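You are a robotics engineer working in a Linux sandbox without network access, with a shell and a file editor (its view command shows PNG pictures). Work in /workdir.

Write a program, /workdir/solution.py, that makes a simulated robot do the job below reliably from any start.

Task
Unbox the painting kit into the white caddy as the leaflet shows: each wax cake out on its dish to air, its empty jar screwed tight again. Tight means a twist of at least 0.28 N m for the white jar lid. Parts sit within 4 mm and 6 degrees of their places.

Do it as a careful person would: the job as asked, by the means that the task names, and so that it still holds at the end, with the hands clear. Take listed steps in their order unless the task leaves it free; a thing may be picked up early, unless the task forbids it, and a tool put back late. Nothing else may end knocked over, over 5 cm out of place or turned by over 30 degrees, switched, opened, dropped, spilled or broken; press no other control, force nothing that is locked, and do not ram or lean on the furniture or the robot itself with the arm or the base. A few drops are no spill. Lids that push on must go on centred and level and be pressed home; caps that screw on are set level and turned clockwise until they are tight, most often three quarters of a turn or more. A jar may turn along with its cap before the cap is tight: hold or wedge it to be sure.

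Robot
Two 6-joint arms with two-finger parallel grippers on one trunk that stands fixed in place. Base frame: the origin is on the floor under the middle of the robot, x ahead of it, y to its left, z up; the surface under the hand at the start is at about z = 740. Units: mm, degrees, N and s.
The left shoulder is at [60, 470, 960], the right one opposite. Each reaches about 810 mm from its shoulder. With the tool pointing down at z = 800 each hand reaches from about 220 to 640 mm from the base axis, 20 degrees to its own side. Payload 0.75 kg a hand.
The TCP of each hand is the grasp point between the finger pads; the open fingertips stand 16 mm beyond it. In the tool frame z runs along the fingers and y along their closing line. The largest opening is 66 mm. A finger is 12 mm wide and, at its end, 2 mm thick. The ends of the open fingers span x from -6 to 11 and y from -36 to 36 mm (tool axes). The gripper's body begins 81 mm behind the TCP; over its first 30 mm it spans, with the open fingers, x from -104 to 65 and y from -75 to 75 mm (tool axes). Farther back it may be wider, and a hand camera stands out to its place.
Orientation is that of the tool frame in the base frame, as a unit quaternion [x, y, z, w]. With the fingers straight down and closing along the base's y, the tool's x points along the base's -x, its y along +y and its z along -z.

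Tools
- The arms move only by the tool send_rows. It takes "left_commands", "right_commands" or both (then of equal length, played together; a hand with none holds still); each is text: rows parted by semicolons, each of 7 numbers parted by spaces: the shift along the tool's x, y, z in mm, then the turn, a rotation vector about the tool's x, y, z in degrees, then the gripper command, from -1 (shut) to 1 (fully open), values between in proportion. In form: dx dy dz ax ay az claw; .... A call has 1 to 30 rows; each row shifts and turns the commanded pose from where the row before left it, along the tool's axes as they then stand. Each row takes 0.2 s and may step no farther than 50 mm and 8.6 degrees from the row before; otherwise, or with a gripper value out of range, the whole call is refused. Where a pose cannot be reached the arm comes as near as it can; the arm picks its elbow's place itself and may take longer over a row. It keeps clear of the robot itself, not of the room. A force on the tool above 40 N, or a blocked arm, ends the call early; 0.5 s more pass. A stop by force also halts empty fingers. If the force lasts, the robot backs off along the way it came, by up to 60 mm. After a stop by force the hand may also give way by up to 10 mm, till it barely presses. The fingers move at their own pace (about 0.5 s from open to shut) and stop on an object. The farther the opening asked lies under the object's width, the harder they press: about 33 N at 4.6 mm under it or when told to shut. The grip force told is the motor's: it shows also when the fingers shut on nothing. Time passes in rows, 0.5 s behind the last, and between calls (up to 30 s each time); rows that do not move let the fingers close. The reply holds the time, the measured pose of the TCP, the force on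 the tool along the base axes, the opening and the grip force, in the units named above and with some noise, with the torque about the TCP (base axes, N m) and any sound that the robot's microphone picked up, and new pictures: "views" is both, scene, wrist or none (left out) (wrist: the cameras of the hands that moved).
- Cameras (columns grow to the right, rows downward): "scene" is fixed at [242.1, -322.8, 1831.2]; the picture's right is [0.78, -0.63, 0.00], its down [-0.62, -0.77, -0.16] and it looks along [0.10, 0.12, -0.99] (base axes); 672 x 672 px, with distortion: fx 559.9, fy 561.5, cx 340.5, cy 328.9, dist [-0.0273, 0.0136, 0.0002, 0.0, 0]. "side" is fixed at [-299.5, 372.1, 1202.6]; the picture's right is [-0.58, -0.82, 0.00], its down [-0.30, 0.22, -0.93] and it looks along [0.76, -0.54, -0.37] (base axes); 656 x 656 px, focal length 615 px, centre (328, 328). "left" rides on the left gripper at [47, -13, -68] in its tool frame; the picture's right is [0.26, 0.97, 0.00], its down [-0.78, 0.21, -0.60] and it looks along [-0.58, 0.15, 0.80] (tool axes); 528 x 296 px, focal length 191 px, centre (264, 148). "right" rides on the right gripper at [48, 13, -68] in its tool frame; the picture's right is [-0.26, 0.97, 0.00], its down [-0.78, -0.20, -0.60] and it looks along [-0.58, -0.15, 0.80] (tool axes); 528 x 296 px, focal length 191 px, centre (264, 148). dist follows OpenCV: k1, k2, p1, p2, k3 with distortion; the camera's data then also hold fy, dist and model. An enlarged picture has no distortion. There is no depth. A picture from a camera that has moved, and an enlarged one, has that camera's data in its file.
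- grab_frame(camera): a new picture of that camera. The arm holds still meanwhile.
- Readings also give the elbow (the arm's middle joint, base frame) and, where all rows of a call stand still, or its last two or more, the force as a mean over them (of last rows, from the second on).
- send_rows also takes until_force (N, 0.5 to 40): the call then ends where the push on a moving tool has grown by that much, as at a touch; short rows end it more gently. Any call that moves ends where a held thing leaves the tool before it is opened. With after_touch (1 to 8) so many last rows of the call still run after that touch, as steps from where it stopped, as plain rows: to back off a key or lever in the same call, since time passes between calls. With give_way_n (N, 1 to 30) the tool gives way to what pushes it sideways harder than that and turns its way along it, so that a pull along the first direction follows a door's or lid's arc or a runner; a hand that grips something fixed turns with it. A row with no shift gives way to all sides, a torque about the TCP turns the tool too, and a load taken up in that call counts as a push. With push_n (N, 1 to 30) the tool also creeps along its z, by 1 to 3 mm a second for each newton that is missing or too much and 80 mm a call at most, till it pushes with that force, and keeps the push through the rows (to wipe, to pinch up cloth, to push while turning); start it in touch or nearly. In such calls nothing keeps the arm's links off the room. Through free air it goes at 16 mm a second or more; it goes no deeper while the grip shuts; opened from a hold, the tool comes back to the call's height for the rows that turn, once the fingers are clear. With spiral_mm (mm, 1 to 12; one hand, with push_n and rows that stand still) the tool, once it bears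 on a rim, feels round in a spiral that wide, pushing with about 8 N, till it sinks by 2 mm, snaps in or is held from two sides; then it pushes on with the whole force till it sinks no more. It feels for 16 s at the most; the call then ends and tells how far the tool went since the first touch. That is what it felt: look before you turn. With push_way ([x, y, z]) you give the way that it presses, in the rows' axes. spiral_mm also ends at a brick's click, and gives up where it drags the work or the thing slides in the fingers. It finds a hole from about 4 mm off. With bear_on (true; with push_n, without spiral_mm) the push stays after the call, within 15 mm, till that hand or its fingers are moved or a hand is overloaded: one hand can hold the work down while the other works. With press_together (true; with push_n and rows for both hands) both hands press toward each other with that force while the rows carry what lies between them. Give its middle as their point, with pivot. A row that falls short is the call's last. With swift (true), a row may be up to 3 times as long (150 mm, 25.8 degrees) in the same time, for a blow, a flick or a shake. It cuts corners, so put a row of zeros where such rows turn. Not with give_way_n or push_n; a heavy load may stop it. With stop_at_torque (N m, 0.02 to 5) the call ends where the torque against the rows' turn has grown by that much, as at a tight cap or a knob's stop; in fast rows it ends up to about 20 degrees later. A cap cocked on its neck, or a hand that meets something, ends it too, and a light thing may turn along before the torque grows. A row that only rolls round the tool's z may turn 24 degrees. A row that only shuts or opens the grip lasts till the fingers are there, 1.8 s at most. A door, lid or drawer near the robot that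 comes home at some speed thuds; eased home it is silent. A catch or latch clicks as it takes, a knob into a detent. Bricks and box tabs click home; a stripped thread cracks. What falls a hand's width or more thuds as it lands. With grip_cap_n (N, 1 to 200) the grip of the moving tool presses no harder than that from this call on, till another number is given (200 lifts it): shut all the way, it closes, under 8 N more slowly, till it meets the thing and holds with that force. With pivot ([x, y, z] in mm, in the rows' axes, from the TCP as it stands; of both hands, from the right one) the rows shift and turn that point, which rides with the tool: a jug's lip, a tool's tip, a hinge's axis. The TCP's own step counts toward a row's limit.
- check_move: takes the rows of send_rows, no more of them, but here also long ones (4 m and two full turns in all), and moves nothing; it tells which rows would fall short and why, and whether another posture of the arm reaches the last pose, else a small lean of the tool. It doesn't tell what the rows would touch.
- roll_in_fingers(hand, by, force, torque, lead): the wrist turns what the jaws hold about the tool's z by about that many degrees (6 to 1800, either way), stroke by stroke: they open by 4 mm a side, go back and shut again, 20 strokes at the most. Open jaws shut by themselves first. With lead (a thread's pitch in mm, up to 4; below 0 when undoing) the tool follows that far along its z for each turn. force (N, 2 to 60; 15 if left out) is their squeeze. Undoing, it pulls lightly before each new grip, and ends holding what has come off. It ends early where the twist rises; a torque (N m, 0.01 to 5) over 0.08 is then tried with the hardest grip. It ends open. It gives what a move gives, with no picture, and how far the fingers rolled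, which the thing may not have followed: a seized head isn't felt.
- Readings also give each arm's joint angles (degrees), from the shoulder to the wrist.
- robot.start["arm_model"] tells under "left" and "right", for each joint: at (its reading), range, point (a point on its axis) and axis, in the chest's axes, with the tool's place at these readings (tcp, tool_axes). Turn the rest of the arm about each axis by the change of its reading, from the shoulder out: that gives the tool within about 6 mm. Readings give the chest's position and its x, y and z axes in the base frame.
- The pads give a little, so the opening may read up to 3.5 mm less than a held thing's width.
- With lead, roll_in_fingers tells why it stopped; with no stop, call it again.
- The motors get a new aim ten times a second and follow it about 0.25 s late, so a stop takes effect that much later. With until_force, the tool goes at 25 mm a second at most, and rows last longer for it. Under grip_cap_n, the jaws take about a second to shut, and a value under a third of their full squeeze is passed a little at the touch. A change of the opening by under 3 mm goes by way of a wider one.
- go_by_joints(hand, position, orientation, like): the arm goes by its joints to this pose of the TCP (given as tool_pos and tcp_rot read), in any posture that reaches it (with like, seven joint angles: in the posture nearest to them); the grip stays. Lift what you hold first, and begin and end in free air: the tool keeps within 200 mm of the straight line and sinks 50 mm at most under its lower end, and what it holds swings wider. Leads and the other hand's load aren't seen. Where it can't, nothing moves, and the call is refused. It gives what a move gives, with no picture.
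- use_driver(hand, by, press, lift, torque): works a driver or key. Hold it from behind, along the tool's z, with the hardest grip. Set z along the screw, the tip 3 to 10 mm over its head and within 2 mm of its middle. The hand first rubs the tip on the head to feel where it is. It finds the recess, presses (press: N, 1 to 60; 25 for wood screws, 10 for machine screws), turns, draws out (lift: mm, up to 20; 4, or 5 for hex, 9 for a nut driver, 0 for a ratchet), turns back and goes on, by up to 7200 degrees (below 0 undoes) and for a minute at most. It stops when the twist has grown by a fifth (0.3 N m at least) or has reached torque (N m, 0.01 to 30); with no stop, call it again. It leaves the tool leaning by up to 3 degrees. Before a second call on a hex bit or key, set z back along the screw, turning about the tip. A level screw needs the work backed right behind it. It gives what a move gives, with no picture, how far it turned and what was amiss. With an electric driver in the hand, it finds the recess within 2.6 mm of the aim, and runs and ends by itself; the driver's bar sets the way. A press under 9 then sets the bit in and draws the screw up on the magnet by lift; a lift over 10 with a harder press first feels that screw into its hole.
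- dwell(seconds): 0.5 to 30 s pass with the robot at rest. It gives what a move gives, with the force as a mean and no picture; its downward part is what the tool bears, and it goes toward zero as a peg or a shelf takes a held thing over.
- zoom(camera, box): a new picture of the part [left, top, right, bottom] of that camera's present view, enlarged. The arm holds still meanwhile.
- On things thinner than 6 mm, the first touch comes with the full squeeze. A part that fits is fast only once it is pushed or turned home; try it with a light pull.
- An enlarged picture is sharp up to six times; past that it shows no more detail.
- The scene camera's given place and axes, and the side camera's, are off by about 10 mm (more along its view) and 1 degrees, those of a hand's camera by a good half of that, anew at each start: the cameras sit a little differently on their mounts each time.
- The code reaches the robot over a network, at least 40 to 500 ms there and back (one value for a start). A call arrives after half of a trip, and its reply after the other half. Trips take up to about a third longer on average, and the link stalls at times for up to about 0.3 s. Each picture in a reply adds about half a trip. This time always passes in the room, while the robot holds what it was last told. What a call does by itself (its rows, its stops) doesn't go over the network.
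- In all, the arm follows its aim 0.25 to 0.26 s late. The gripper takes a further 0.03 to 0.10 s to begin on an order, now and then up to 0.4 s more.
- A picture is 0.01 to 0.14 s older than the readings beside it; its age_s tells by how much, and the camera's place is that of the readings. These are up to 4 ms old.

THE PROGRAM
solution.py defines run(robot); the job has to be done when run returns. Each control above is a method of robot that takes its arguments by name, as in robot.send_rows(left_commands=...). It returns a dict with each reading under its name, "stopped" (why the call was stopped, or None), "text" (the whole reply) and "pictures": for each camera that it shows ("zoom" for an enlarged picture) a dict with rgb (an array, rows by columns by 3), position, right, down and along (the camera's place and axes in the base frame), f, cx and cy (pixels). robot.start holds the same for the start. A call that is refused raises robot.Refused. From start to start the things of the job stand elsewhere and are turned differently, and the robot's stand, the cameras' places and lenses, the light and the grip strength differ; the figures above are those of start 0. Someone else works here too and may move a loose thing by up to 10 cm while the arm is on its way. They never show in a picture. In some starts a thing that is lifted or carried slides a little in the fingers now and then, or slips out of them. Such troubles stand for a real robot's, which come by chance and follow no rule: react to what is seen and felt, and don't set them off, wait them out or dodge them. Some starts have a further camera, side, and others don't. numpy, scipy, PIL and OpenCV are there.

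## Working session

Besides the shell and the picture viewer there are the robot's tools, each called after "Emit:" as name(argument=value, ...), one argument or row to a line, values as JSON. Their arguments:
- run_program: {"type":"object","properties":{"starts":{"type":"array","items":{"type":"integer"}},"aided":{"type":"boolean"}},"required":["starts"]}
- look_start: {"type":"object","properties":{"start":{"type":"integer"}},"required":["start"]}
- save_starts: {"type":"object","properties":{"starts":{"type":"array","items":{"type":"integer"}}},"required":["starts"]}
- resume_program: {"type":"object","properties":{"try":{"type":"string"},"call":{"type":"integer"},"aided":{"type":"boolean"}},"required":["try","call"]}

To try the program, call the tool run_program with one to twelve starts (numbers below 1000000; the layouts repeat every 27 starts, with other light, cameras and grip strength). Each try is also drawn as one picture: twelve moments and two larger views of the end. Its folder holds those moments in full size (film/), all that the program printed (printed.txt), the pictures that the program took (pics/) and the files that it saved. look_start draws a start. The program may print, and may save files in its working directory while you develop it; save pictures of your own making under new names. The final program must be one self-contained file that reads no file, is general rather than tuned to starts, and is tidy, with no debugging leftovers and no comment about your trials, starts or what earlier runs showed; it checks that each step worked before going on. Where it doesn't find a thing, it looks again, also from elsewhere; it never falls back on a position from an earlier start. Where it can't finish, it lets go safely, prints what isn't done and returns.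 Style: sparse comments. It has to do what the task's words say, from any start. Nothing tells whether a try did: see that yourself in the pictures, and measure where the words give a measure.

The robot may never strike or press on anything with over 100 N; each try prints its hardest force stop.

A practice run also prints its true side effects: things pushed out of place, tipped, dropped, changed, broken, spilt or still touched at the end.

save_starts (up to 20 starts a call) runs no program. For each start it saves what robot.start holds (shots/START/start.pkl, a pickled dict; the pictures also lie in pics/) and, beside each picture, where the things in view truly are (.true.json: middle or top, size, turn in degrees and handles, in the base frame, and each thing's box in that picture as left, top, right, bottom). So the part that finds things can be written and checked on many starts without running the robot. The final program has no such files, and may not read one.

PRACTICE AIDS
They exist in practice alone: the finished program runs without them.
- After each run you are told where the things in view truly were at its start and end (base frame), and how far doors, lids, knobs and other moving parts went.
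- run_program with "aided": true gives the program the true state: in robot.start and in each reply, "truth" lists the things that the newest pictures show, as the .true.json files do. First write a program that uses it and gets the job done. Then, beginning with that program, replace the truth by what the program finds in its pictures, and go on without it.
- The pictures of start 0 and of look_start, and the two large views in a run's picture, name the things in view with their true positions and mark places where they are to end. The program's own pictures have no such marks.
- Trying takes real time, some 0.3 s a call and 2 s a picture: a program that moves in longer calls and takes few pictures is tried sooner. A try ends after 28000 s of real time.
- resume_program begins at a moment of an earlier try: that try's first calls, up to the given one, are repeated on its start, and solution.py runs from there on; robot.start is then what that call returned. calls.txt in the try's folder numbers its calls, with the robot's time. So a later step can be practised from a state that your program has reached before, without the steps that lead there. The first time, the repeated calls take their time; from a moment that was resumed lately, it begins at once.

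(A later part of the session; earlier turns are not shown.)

View /workdir/tmp/m.png

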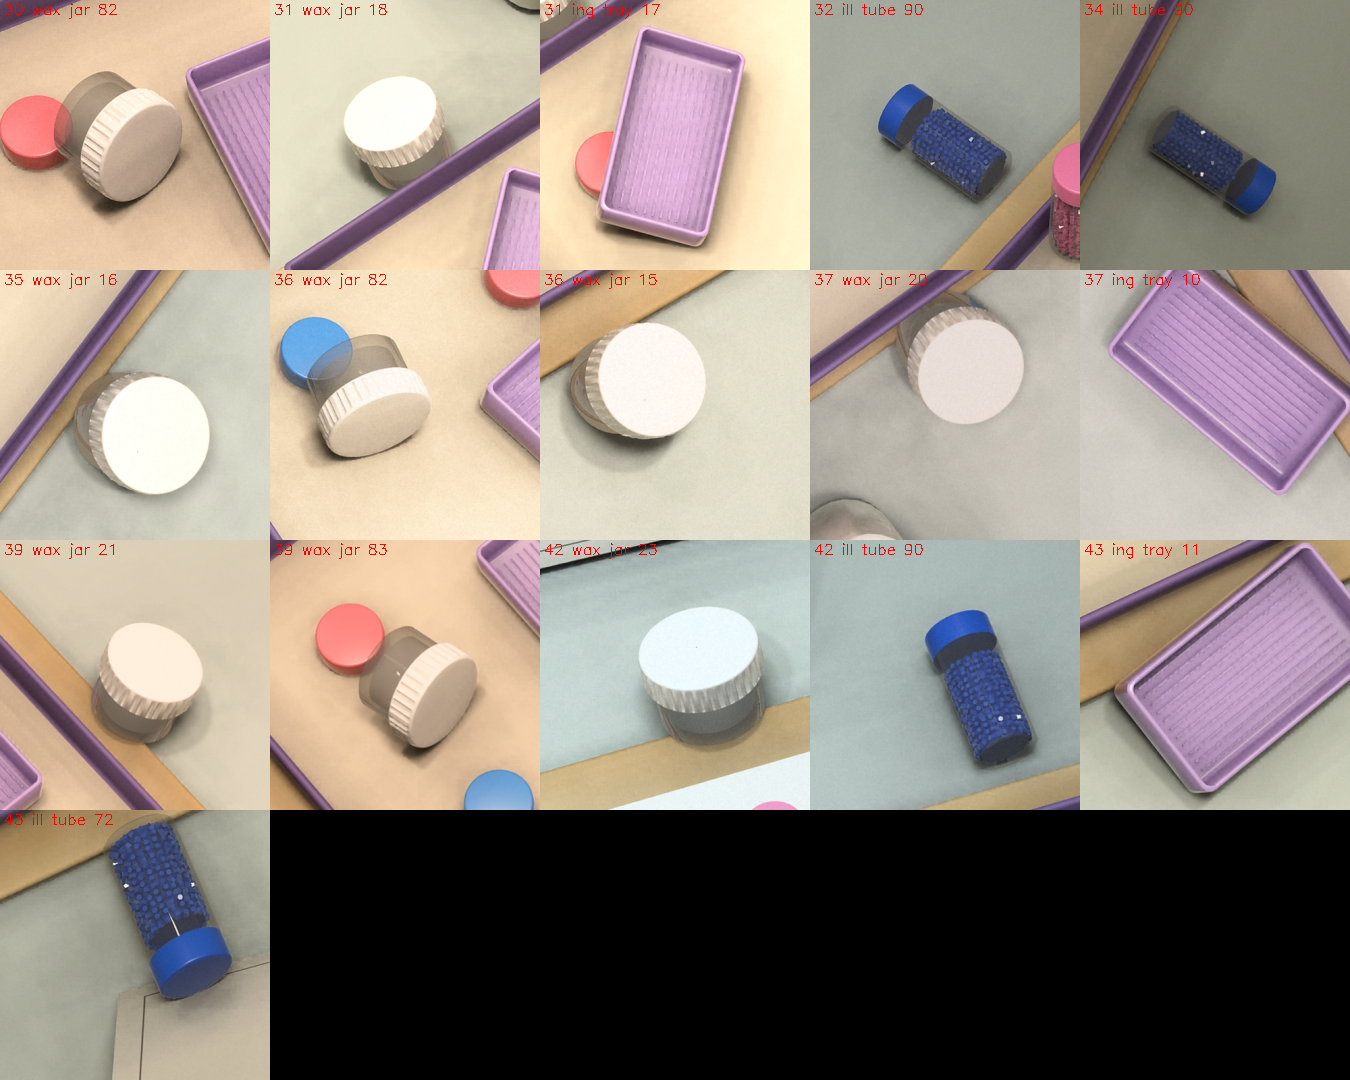

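```bash
cd /workdir && cat build.sh && wc -l src/* exp/* tmp/*.py && cat src/a_geom.py
```

```text
#!/bin/bash
# build.sh [extra files]: solution.py = src/[a-y]_*.py + extras (default src/z_main.py)
cd /workdir; cat src/[a-y]_*.py ${@:-src/z_main.py} > solution.py
   152 src/a_geom.py
   195 src/b_edges.py
   162 src/c_model.py
   105 src/d_kin.py
   274 src/e_arm.py
    76 src/f_overhead.py
    44 exp/base0.py
    24 exp/dbg.py
    26 exp/e1.py
    24 exp/e2.py
    15 exp/e3.py
    34 exp/e4.py
    27 exp/e5.py
    32 exp/e6.py
    24 exp/e7.py
   964 tmp/all.py
    43 tmp/errm.py
    42 tmp/fing.py
    10 tmp/fr.py
    15 tmp/fr2.py
    12 tmp/fr3.py
    30 tmp/geo1.py
    41 tmp/geo2.py
    44 tmp/geo3.py
    26 tmp/kin.py
    24 tmp/lib.py
    13 tmp/mont.py
    15 tmp/plot.py
    26 tmp/pnp.py
     7 tmp/t1.py
    17 tmp/truth.py
  2543 total
import cv2
import numpy as np
from scipy import ndimage
from scipy.optimize import least_squares
from scipy.spatial.transform import Rotation

X, Y, Z = np.eye(3)
DOWN = np.diag([-1.0, 1.0, -1.0])
SIDE = {"left": 1.0, "right": -1.0}


class Trouble(Exception):
    """A step did not work out."""


def vec(*a):
    return np.array(a, float)


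def norm(v):
    return float(np.linalg.norm(v))


def unit(v):
    v = np.asarray(v, float)
    return v / (np.linalg.norm(v, axis=-1, keepdims=True) + 1e-12)


def rot(v):
    """Rotation matrix of a rotation vector in degrees."""
    return cv2.Rodrigues(np.radians(np.asarray(v, float)))[0]


def rotvec(R):
    return np.degrees(Rotation.from_matrix(R).as_rotvec())


def angle(a, b):
    return float(np.degrees(np.arccos(np.clip(unit(a) @ unit(b), -1, 1))))


def swing(a, b):
    """The least rotation that takes direction a to direction b."""
    axis = np.cross(unit(a), unit(b))
    return rot(unit(axis if norm(axis) > 1e-9 else across(a)[0]) * angle(a, b))


def across(a):
    u = unit(np.cross(a, X if abs(unit(a)[0]) < 0.8 else Y))
    return u, np.cross(unit(a), u)


def wrap(deg, period=360.0):
    return (deg + period / 2) % period - period / 2


def heading(v):
    return float(np.degrees(np.arctan2(v[1], v[0])))


def flat(deg):
    return vec(np.cos(np.radians(deg)), np.sin(np.radians(deg)), 0)


class Pose:
    def __init__(self, p=(0, 0, 0), R=None):
        self.p = np.array(p, float)
        self.R = np.eye(3) if R is None else np.array(R, float)

    def __mul__(self, other):
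        return Pose(self.p + self.R @ other.p, self.R @ other.R)

    def __call__(self, points):
        return np.asarray(points, float) @ self.R.T + self.p

    def inv(self):
        return Pose(-self.R.T @ self.p, self.R.T)

    def shifted(self, d):
        return Pose(self.p + d, self.R)

    def nudged(self, x):
        """Shifted by x[:3] and turned in place by x[3:], both along the outer frame's axes."""
        return Pose(self.p + x[:3], rot(x[3:6]) @ self.R)

    def minus(self, other):
        return np.r_[self.p - other.p, rotvec(self.R @ other.R.T)]

    def toward(self, other, t):
        return self.nudged(other.minus(self) * t)


def planar(x, y, turn):
    return Pose((x, y, 0), rot(Z * turn))


class Solids:
    """Boxes and cylinders, by centre, axes and half sizes; a cylinder lies along its own z."""

    def __init__(self, centre=(), axes=(), half=(), is_round=()):
        self.centre, self.half = np.reshape(centre, (-1, 3)), np.reshape(half, (-1, 3))
        self.axes, self.is_round = np.reshape(axes, (-1, 3, 3)), np.array(is_round, bool)

    def __add__(self, other):
        return Solids(*(np.concatenate([getattr(s, k) for s in (self, other)]) for k in ("centre", "axes", "half", "is_round")))

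    def __getitem__(self, k):
        return Solids(self.centre[k], self.axes[k], self.half[k], self.is_round[k])

    def moved(self, pose):
        return Solids(pose(self.centre), pose.R @ self.axes, self.half, self.is_round)

    def local(self, points):
        return (np.asarray(points, float)[None] - self.centre[:, None]) @ self.axes

    def distances(self, points):
        """Signed distance from each solid to each point."""
        d = np.abs(self.local(points))
        d[self.is_round, :, 0] = np.hypot(d[self.is_round, :, 0], d[self.is_round, :, 1])
        d[self.is_round, :, 1] = -1e3
        d -= self.half[:, None]
        return np.sqrt((np.maximum(d, 0) ** 2).sum(2)) + np.minimum(d.max(2), 0)

    def distance(self, points):
        return self.distances(points).min(0, initial=1e3)

    def near(self, point, reach):
        return self[self.distances([point])[:, 0] < reach]

    def hides(self, points, eye, slack=0.7):
        p = self.local(points)
        d = self.local([eye]) - p
        d[np.abs(d) < 1e-9] = 1e-9
        half = np.maximum(self.half * np.where(self.is_round[:, None], (0.85, 0.85, 1), 1) - slack, 0.1)[:, None]
        a, b = (-half - p) / d, (half - p) / d
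        enter, leave = np.minimum(a, b).max(2), np.maximum(a, b).min(2)
        return ((leave > np.maximum(enter, 0)) & (enter < 1)).any(0)


def box(x, y, z):
    spans = np.array([x, y, z], float)
    return Solids(spans.mean(1), np.eye(3), np.abs(spans[:, 1] - spans[:, 0]) / 2, [False])


def cylinder(radius, low, high):
    return Solids(Z * (low + high) / 2, np.eye(3), (radius, radius, (high - low) / 2), [True])


def open_box(hx, hy, wall, low, floor, high):
    x, y = (-hx, hx), (-hy, hy)
    walls = [box((s * hx, s * (hx - wall)), y, (low, high)) + box(x, (s * hy, s * (hy - wall)), (low, high)) for s in (1, -1)]
    return sum(walls, box(x, y, (low, floor)))
```

```bash
cd /workdir && cat src/b_edges.py src/c_model.py
```

```text
# ---------------------------------------------------------------- pictures and edge fitting

WHITE = vec(225, 225, 220)
WOOD = vec(190, 155, 100)
CREAM = vec(215, 200, 175)
PURPLE = vec(85, 58, 110)
LILAC = vec(175, 135, 195)
BLACK = vec(35, 35, 35)
SHADE = vec(140, 140, 135)
GREEN = vec(175, 190, 185)
RING = {"pink": vec(240, 140, 185), "blue": vec(65, 105, 205)}
PLASTIC = {"pink": vec(235, 115, 165), "blue": vec(35, 85, 200)}
WAX = {"pink": vec(240, 110, 115), "blue": vec(70, 140, 215)}
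FINE = 1


class View:
    """A picture without distortion; pose takes camera axes (right, down, along) to the base frame."""

    def __init__(self, pic, gain=1.0):
        rgb = np.ascontiguousarray(pic["rgb"])
        self.f, self.c = float(pic["f"]), vec(pic["cx"] - 0.5, pic["cy"] - 0.5)
        if pic.get("dist") is not None:
            K = np.array([[self.f, 0, self.c[0]], [0, pic.get("fy", self.f), self.c[1]], [0, 0, 1]])
            square = K.copy()
            square[1, 1] = self.f
            rgb = cv2.undistort(rgb, K, np.asarray(pic["dist"], float), None, square)
        self.img = (rgb * gain).astype(np.float32)
        self.size = vec(rgb.shape[1], rgb.shape[0])
        u, _, vt = np.linalg.svd(np.stack([pic["right"], pic["down"], pic["along"]], 1))
        self.told = Pose(pic["position"], u @ vt)
        self.pose = self.told
        self.hidden = np.zeros(rgb.shape[:2], np.float32)

    def project(self, points, pose=None):
        pose = pose or self.pose
        d = (np.asarray(points, float) - pose.p) @ pose.R
        return d[..., :2] / np.maximum(d[..., 2:], 1e-3) * self.f + self.c

    def ray(self, uv):
        d = (np.asarray(uv, float) - self.c) / self.f
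        return unit(np.concatenate([d, np.ones(d.shape[:-1] + (1,))], -1) @ self.pose.R.T)

    def at_height(self, uv, z):
        d = self.ray(uv)
        return self.pose.p + d * ((z - self.pose.p[2]) / np.minimum(d[..., 2:], -1e-3))

    def inside(self, uv, margin=3):
        return ((uv > margin) & (uv < self.size - 1 - margin)).all(-1)

    def open_at(self, uv):
        return self.inside(uv, 4) & (self.sample(uv, self.hidden) < 0.5)

    def sample(self, uv, img=None):
        uv = np.clip(np.asarray(uv), -1e4, 1e4).astype(np.float32)
        grid = uv if uv.ndim == 3 else uv.reshape(-1, 1, 2)
        out = cv2.remap(self.img if img is None else img, grid, None, cv2.INTER_LINEAR, borderMode=cv2.BORDER_REPLICATE)
        return out if uv.ndim == 3 else out[:, 0]

    def scale(self, point):
        """Pixels per millimetre at a point."""
        return self.f / max((np.asarray(point) - self.pose.p) @ self.pose.R[:, 2], 1.0)


class Edges:
    """Points on edges, with tangent t, outward direction n and the step in log colour along n."""

    def __init__(self, p, t, n, step, tag=0):
        self.p = np.asarray(p, float).reshape(-1, 3)
        self.t, self.n, self.step = (np.broadcast_to(a, self.p.shape).astype(float) for a in (t, n, step))
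        self.tag = np.broadcast_to(tag, len(self.p)).copy()

    def __len__(self):
        return len(self.p)

    def __getitem__(self, k):
        return Edges(self.p[k], self.t[k], self.n[k], self.step[k], self.tag[k])

    def __add__(self, other):
        return join([self, other])

    def moved(self, pose):
        return Edges(pose(self.p), self.t @ pose.R.T, self.n @ pose.R.T, self.step, self.tag)


def join(parts):
    return Edges(*(np.concatenate([getattr(e, k) for e in parts]) for k in ("p", "t", "n", "step", "tag")))


def contrast(inner, outer):
    """Colour step across an edge; with no outer colour, any step will do."""
    return np.zeros(3) if outer is None else np.log((outer + 10) / (inner + 10))


def circle(centre, radius, inner, outer, count=32, tag=0, axis=Z):
    u, v = across(axis)
    a = np.arange(count)[:, None] * 2 * np.pi / count
    n = np.cos(a) * u + np.sin(a) * v
    return Edges(np.asarray(centre) + radius * n, np.cross(unit(axis), n), n, contrast(inner, outer), tag)


def segment(a, b, out, inner, outer, count, tag=0):
    a, b = np.asarray(a, float), np.asarray(b, float)
    s = (np.arange(count)[:, None] + 1.0) / (count + 1)
    return Edges(a + s * (b - a), unit(b - a), out, contrast(inner, outer), tag)


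def rectangle(centre, hx, hy, inner, outer, gap=5.0, tag=0, trim=0.0):
    parts = []
    for out, along, reach, half in ((X, Y, hx, hy), (-X, Y, hx, hy), (Y, X, hy, hx), (-Y, X, hy, hx)):
        mid, half = np.asarray(centre) + out * reach, half - trim
        parts.append(segment(mid - along * half, mid + along * half, out, inner, outer, max(3, int(2 * half / gap)), tag))
    return join(parts)


def image_normals(view, e, pose=None):
    uv = view.project(e.p, pose)
    t = unit(view.project(e.p + 0.2 * e.t, pose) - uv)
    n = np.stack([t[:, 1], -t[:, 0]], 1)
    n *= np.where(((view.project(e.p + 0.2 * e.n, pose) - uv) * n).sum(1) < 0, -1, 1)[:, None]
    return uv, t, n


def match_edges(view, e, reach, pose=None):
    """For each model edge point, the best edge across it: image point, normal, weight, and whether it is in view."""
    uv, t, n = image_normals(view, e, pose)
    s = np.arange(-np.ceil(reach) - 3, np.ceil(reach) + 3.01, 0.5)
    line = uv[:, None] + s[None, :, None] * n[:, None]
    profile = sum(view.sample(line + k * t[:, None]) for k in (-1, 0, 1)) / 3
    level = np.log(profile + 10)
    step = level[:, 6:] - level[:, :-6]
    want = unit(e.step)[:, None]
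    along = (step * want).sum(2)
    rest = step - along[..., None] * want
    stray = np.linalg.norm(rest - 0.6 * rest.mean(2, keepdims=True), axis=2)
    size = np.linalg.norm(e.step, axis=1)[:, None]
    sharp = np.linalg.norm(profile[:, 5:-1] - profile[:, 1:-5], axis=2)
    free = np.linalg.norm(step, axis=2)
    score = np.where(size > 0, np.minimum(along, 1.3 * size) - 0.7 * stray, np.minimum(free, 0.5))
    peak = np.zeros_like(sharp, bool)
    peak[:, 1:-1] = (sharp[:, 1:-1] >= sharp[:, :-2]) & (sharp[:, 1:-1] > sharp[:, 2:])
    s = s[3:-3]
    peak &= np.abs(s) <= reach + 0.5
    peak &= view.sample(line[:, 3:-3], view.hidden) < 0.5
    rated = np.where(peak, score * (1 - 0.5 * (s / (reach + 1)) ** 2), -1)
    k, rows = np.clip(rated.argmax(1), 1, len(s) - 2), np.arange(len(e))
    a, b, c = sharp[rows, k - 1], sharp[rows, k], sharp[rows, k + 1]
    offset = s[k] + 0.5 * np.clip(0.5 * (a - c) / np.minimum(a - 2 * b + c, -1e-6), -1, 1)
    seen = view.open_at(uv)
    weight = np.clip(score[rows, k] / np.maximum(0.4 * size[:, 0], 0.12), 0, 1) * (rated[rows, k] > 0.05) * seen
    return uv + offset[:, None] * n, n, weight, seen


class Fit:
    """Result of fit_edges: parameters, their covariance, and the share of the edges in view that were found."""

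    def __init__(self, x, info, found, seen, tags, misses):
        self.x, self.info, self.cov = x, info, np.linalg.inv(info)
        self.found, self.seen, self.tags, self.misses = found, seen, tags, misses
        self.count = int(found.sum())
        self.share = self.count / max(seen.sum(), 1)

    def share_of(self, *tags):
        mine = np.isin(self.tags, tags) & self.seen
        return (self.found & mine).sum() / max(mine.sum(), 1)


def fit_edges(scene, x, spread, reaches=(6, 4, 2.5, 2), prior=None, noise=1.2):
    """Adjusts x till the edges lie on those of the pictures; scene(x) lists (view, edges, camera pose, in sight)."""
    x = np.array(x, float)
    centre = x.copy() if prior is None else np.asarray(prior, float)
    spread = np.asarray(spread, float)
    pull = np.diag(spread ** -2.0) if spread.ndim == 1 else np.linalg.inv(spread)

    def points(x):
        return np.concatenate([v.project(e.p, pose) for v, e, pose, _ in scene(x)])

    for reach in reaches:
        now = scene(x)
        found = [match_edges(v, e, reach, pose) for v, e, pose, _ in now]
        target, n, weight, seen = (np.concatenate(a) for a in zip(*found))
        sight = np.concatenate([np.broadcast_to(s, len(e)) for _, e, _, s in now])
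        weight, seen, uv = weight * sight, seen & sight, points(x)
        J = np.stack([((points(x + 0.02 * d) - uv) * n).sum(1) / 0.02 for d in np.eye(len(x))], 1)
        gap = ((target - uv) * n).sum(1)
        dx = np.zeros(len(x))
        for width in np.geomspace(reach, max(0.2 * reach, 0.6), 6):
            w = weight / (1 + ((gap - J @ dx) / width) ** 2) ** 2 / noise ** 2
            info = J.T @ (J * w[:, None]) + pull
            dx = np.linalg.solve(info, J.T @ (w * gap) + pull @ (centre - x))
        x = x + dx
    misses = gap - J @ dx
    return Fit(x, info, (weight > 0.3) & (np.abs(misses) < 1.2), seen, np.concatenate([e.tag for _, e, _, _ in now]), misses)


# ---------------------------------------------------------------- the caddy, the board and the cartons
# The work frame starts under the caddy's middle, with x toward its tall rail and the base frame's heights.

TABLE, BOARD, FLOOR, RIM, DECK, RAIL, RACK = 740.0, 749.0, 753.0, 769.0, 765.0, 801.0, 771.0
COLOUR_SIDE = {"pink": 1.0, "blue": -1.0}
DISH = {c: vec(-61, 36 * s, DECK) for c, s in COLOUR_SIDE.items()}
TUBE_HOLE = {c: vec(65, 105 * s, RAIL) for c, s in COLOUR_SIDE.items()}
PEN_HOLE = {c: vec(65, 52 * s, RAIL) for c, s in COLOUR_SIDE.items()}
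WELLS = [vec(-61, 105 * s, DECK) for s in (1, -1)]
BEDS = [vec(-1, 62 * s, DECK) for s in (1, -1)]
SLOT = vec(65, 0, RAIL)
CARTON_HALF, BOARD_HALF = (138.0, 108.0), (160.0, 400.0)
RINGS = [(c, place[c], r) for c in COLOUR_SIDE for place, r in ((DISH, 17.0), (TUBE_HOLE, 13.4), (PEN_HOLE, 6.9))]


def sides(half):
    return (X, Y, half[0], half[1]), (-X, Y, half[0], half[1]), (Y, X, half[1], half[0]), (-Y, X, half[1], half[0])


def caddy_edges():
    parts = [rectangle(SLOT, 3.25, 5.75, BLACK, WHITE, 1.5), rectangle(vec(67.5, 0, RAIL), 22.5, 135, WHITE, None, 6)]
    for colour, centre, r in RINGS:
        count = int(2 * r) + 16
        parts += [circle(centre + 0.3 * Z, r + 4.3, RING[colour], WHITE, count),
                  circle(centre + 0.3 * Z, r + 0.9, WHITE, RING[colour], count, FINE)]
    for s, well, bed in zip((1, -1), WELLS, BEDS):
        parts += [circle(well, 19.85, SHADE, WHITE, 36), rectangle(bed, 25.2, 45.2, SHADE, WHITE, 5),
                  segment((-90, 135 * s, DECK), (45, 135 * s, DECK), s * Y, WHITE, None, 22)]
    return join(parts + [segment((-90, -135, DECK), (-90, 135, DECK), -X, WHITE, None, 44)])


def carton_edges(eye):
    parts = []
    for out, along, reach, half in sides(CARTON_HALF):
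        for face, inset, foot, colour in ((out, 0.0, (0.0, 750.6), WOOD), (-out, 3.1, (4.8, FLOOR), CREAM)):
            p = out * (reach - inset - 1.4 * (face @ out)) + Z * (RIM - 1.3)
            k = unit(np.cross(along, eye - p))
            p = p + 1.4 * k * np.sign(k @ face)
            low = out * (reach - foot[0]) + Z * foot[1]
            if (eye - low) @ face > 0:
                p = low
            parts.append(segment(p - along * (half - 14), p + along * (half - 14), face, PURPLE, colour, 22))
    return join(parts)


def board_edges(eye):
    parts = []
    for out, along, reach, half in sides(BOARD_HALF):
        p = out * reach + Z * (BOARD - 0.9)
        e = segment(p - along * half, p + along * half, out, WOOD, GREEN, int(half / 8))
        parts.append(e if (eye - p) @ out < 0 else e[:0])
    return join(parts)


CADDY_EDGES = caddy_edges()
CARTON_SOLIDS = open_box(*CARTON_HALF, 3, BOARD, FLOOR, RIM)
RACK_SOLIDS = sum((box((x, x + 7), (-77, 77), (FLOOR, RACK)) for x in (-67, 8)), Solids())
RACK_SOLIDS += sum((box((x, x + 7), (y - 2.5, y + 2.5), (RACK, 778)) for x in (-67, 8) for y in (-66, -44, 44, 66)), Solids())
FIXTURES = {
    "caddy": (Pose(), lambda eye: CADDY_EDGES, box((-90, 90), (-135, 135), (BOARD, DECK)) + box((45, 90), (-135, 135), (BOARD, RAIL))),
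    "board": (Pose((-25, 0, 0)), board_edges, box((-160, 160), (-400, 400), (TABLE, BOARD)) + box((-235, 900), (-900, 900), (600, TABLE))),
    "left carton": (Pose((-25, 282, 0)), carton_edges, CARTON_SOLIDS),
    "right carton": (Pose((-25, -282, 0)), carton_edges, CARTON_SOLIDS + RACK_SOLIDS)}


class Site:
    """Where the fixtures stand in the work frame."""

    def __init__(self):
        self.poses = {name: entry[0] for name, entry in FIXTURES.items()}
        self.clutter = Solids()

    def solids(self):
        return sum((FIXTURES[name][2].moved(pose) for name, pose in self.poses.items()), Solids())

    def edges(self, view, names=FIXTURES, margin=-40):
        """The fixtures' edges that the view should show."""
        eye = view.pose.p
        e = join([FIXTURES[n][1](self.poses[n].inv()(eye)).moved(self.poses[n]) for n in names])
        e = e[view.inside(view.project(e.p), margin) & ((e.p - eye) @ view.pose.R[:, 2] > 25)]
        e = e[(e.tag != FINE) | (view.f / np.linalg.norm(e.p - eye, axis=1) > 2.2)]
        return e[~(self.solids() + self.clutter).hides(e.p, eye, 1.4)]

    def marks(self):
        """Points on the coloured rings and on the cartons' walls, by colour."""
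        marks = {c: self.poses["caddy"](np.vstack([circle(p, r + 2.6, WHITE, None, 16).p for k, p, r in RINGS if k == c]))
                 for c in COLOUR_SIDE}
        wall = rectangle(Z * 762, 136, 106, WHITE, None, 16).p
        return dict(marks, purple=np.vstack([self.poses[side + " carton"](wall) for side in SIDE]))

    def fit_camera(self, view, spread, reaches=(6, 4, 2.5, 2), start=np.zeros(6)):
        """Fits a nudge of the view's pose to the fixtures."""
        base = view.pose
        view.pose = base.nudged(start)
        e, view.pose = self.edges(view), base
        if len(e) < 10:
            return None
        return fit_edges(lambda x: [(view, e, base.nudged(x), True)], start, spread, reaches, np.zeros(6))

    def search_camera(self, view, spread, turn):
        """As fit_camera, for a view whose pose may be off by several degrees."""
        maps = {k: np.sqrt(cv2.GaussianBlur(m.astype(np.float32), (0, 0), 0.014 * view.f)) for k, m in mark_maps(view.img).items()}
        grid = np.linspace(-turn, turn, 2 * int(turn / 1.6) + 3)
        turns = np.stack(np.meshgrid(grid, grid, grid), -1).reshape(-1, 3)
        Rs = Rotation.from_rotvec(np.radians(turns)).as_matrix() @ view.pose.R
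        score = np.zeros(len(turns))
        for name, points in self.marks().items():
            d = (points - view.pose.p) @ Rs
            uv = d[..., :2] / np.maximum(d[..., 2:], 1e-3) * view.f + view.c
            score += (view.sample(uv, maps[name]) * view.inside(uv)).sum(1)
        fits = []
        for _ in range(6):
            best = turns[score.argmax()]
            score[np.linalg.norm(turns - best, axis=1) < 3] = -1
            fits.append(self.fit_camera(view, spread, (10, 9, 7, 5, 4, 3, 2, 2), np.r_[0, 0, 0, best]))
        return max((f for f in fits if f), key=lambda f: f.count, default=None)

    def colour_gain(self, views):
        """The factors that give the cartons' floors their known colour."""
        grid = np.mgrid[-115:116:10, -85:86:10, FLOOR:FLOOR + 1].reshape(3, -1).T
        points = np.vstack([self.poses[side + " carton"](grid) for side in SIDE])
        seen = np.vstack([v.sample(v.project(points))[v.open_at(v.project(points))] for v in views])
        seen = seen[seen.sum(1) > np.percentile(seen.sum(1), 45)] if len(seen) > 40 else CREAM[None]
        return CREAM / np.median(seen, 0)


def chroma(img):
    level = np.log(cv2.GaussianBlur(img, (0, 0), 0.7) + 12)
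    return level[..., 0] - level[..., 1], level[..., 2] - level[..., 1], level.mean(2)


def mark_maps(img):
    red, blue, light = chroma(img)
    red, blue = red - np.median(red) + 0.05, blue - np.median(blue) - 0.08
    return {"pink": np.clip((np.minimum(red - 0.12, blue + 0.02)) / 0.1, 0, 1) * (light > 4.6) * (blue < red),
            "blue": np.clip((blue - red - 0.3) / 0.2, 0, 1) * (blue > 0.1),
            "purple": np.clip(np.minimum(blue - 0.05, red - 0.08) / 0.1, 0, 1) * (light < 4.8)}


def find_layout(view, cell=4.0):
    """A rough pose of the work frame in the base frame from an overhead view, and how well it matches."""
    def features(img):
        red, blue, light = chroma(img.astype(np.float32))
        return np.dstack([2 * red, blue, 0.25 * np.maximum(light, np.median(light) - 0.3)])

    x, y = np.mgrid[-210:161:cell, -424:425:cell]
    pattern = np.tile(GREEN, x.shape + (1,))
    pattern[(np.abs(x + 25) < BOARD_HALF[0]) & (np.abs(y) < BOARD_HALF[1])] = WOOD
    pattern[(np.abs(x) < 90) & (np.abs(y) < 135)] = WHITE
    for rim, colour in ((1, PURPLE), (-6, CREAM)):
        pattern[(np.abs(x + 25) < CARTON_HALF[0] + rim) & (np.abs(np.abs(y) - 282) < CARTON_HALF[1] + rim)] = colour
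    pattern, best = features(pattern), (-1, None)
    grid = np.mgrid[-460:461:cell, -800:801:cell, 0:1].transpose(1, 2, 3, 0)[:, :, 0]
    for turn in np.arange(-45, 46, 1.5):
        frame = planar(470, 0, turn)
        match = cv2.matchTemplate(features(view.sample(view.project(frame(grid) + Z * 760))), pattern, cv2.TM_CCOEFF_NORMED)
        _, score, _, (j, i) = cv2.minMaxLoc(match)
        if score > best[0]:
            best = score, frame * Pose(grid[i, j] - (x[0, 0], y[0, 0], 0))
    return best[::-1]
```

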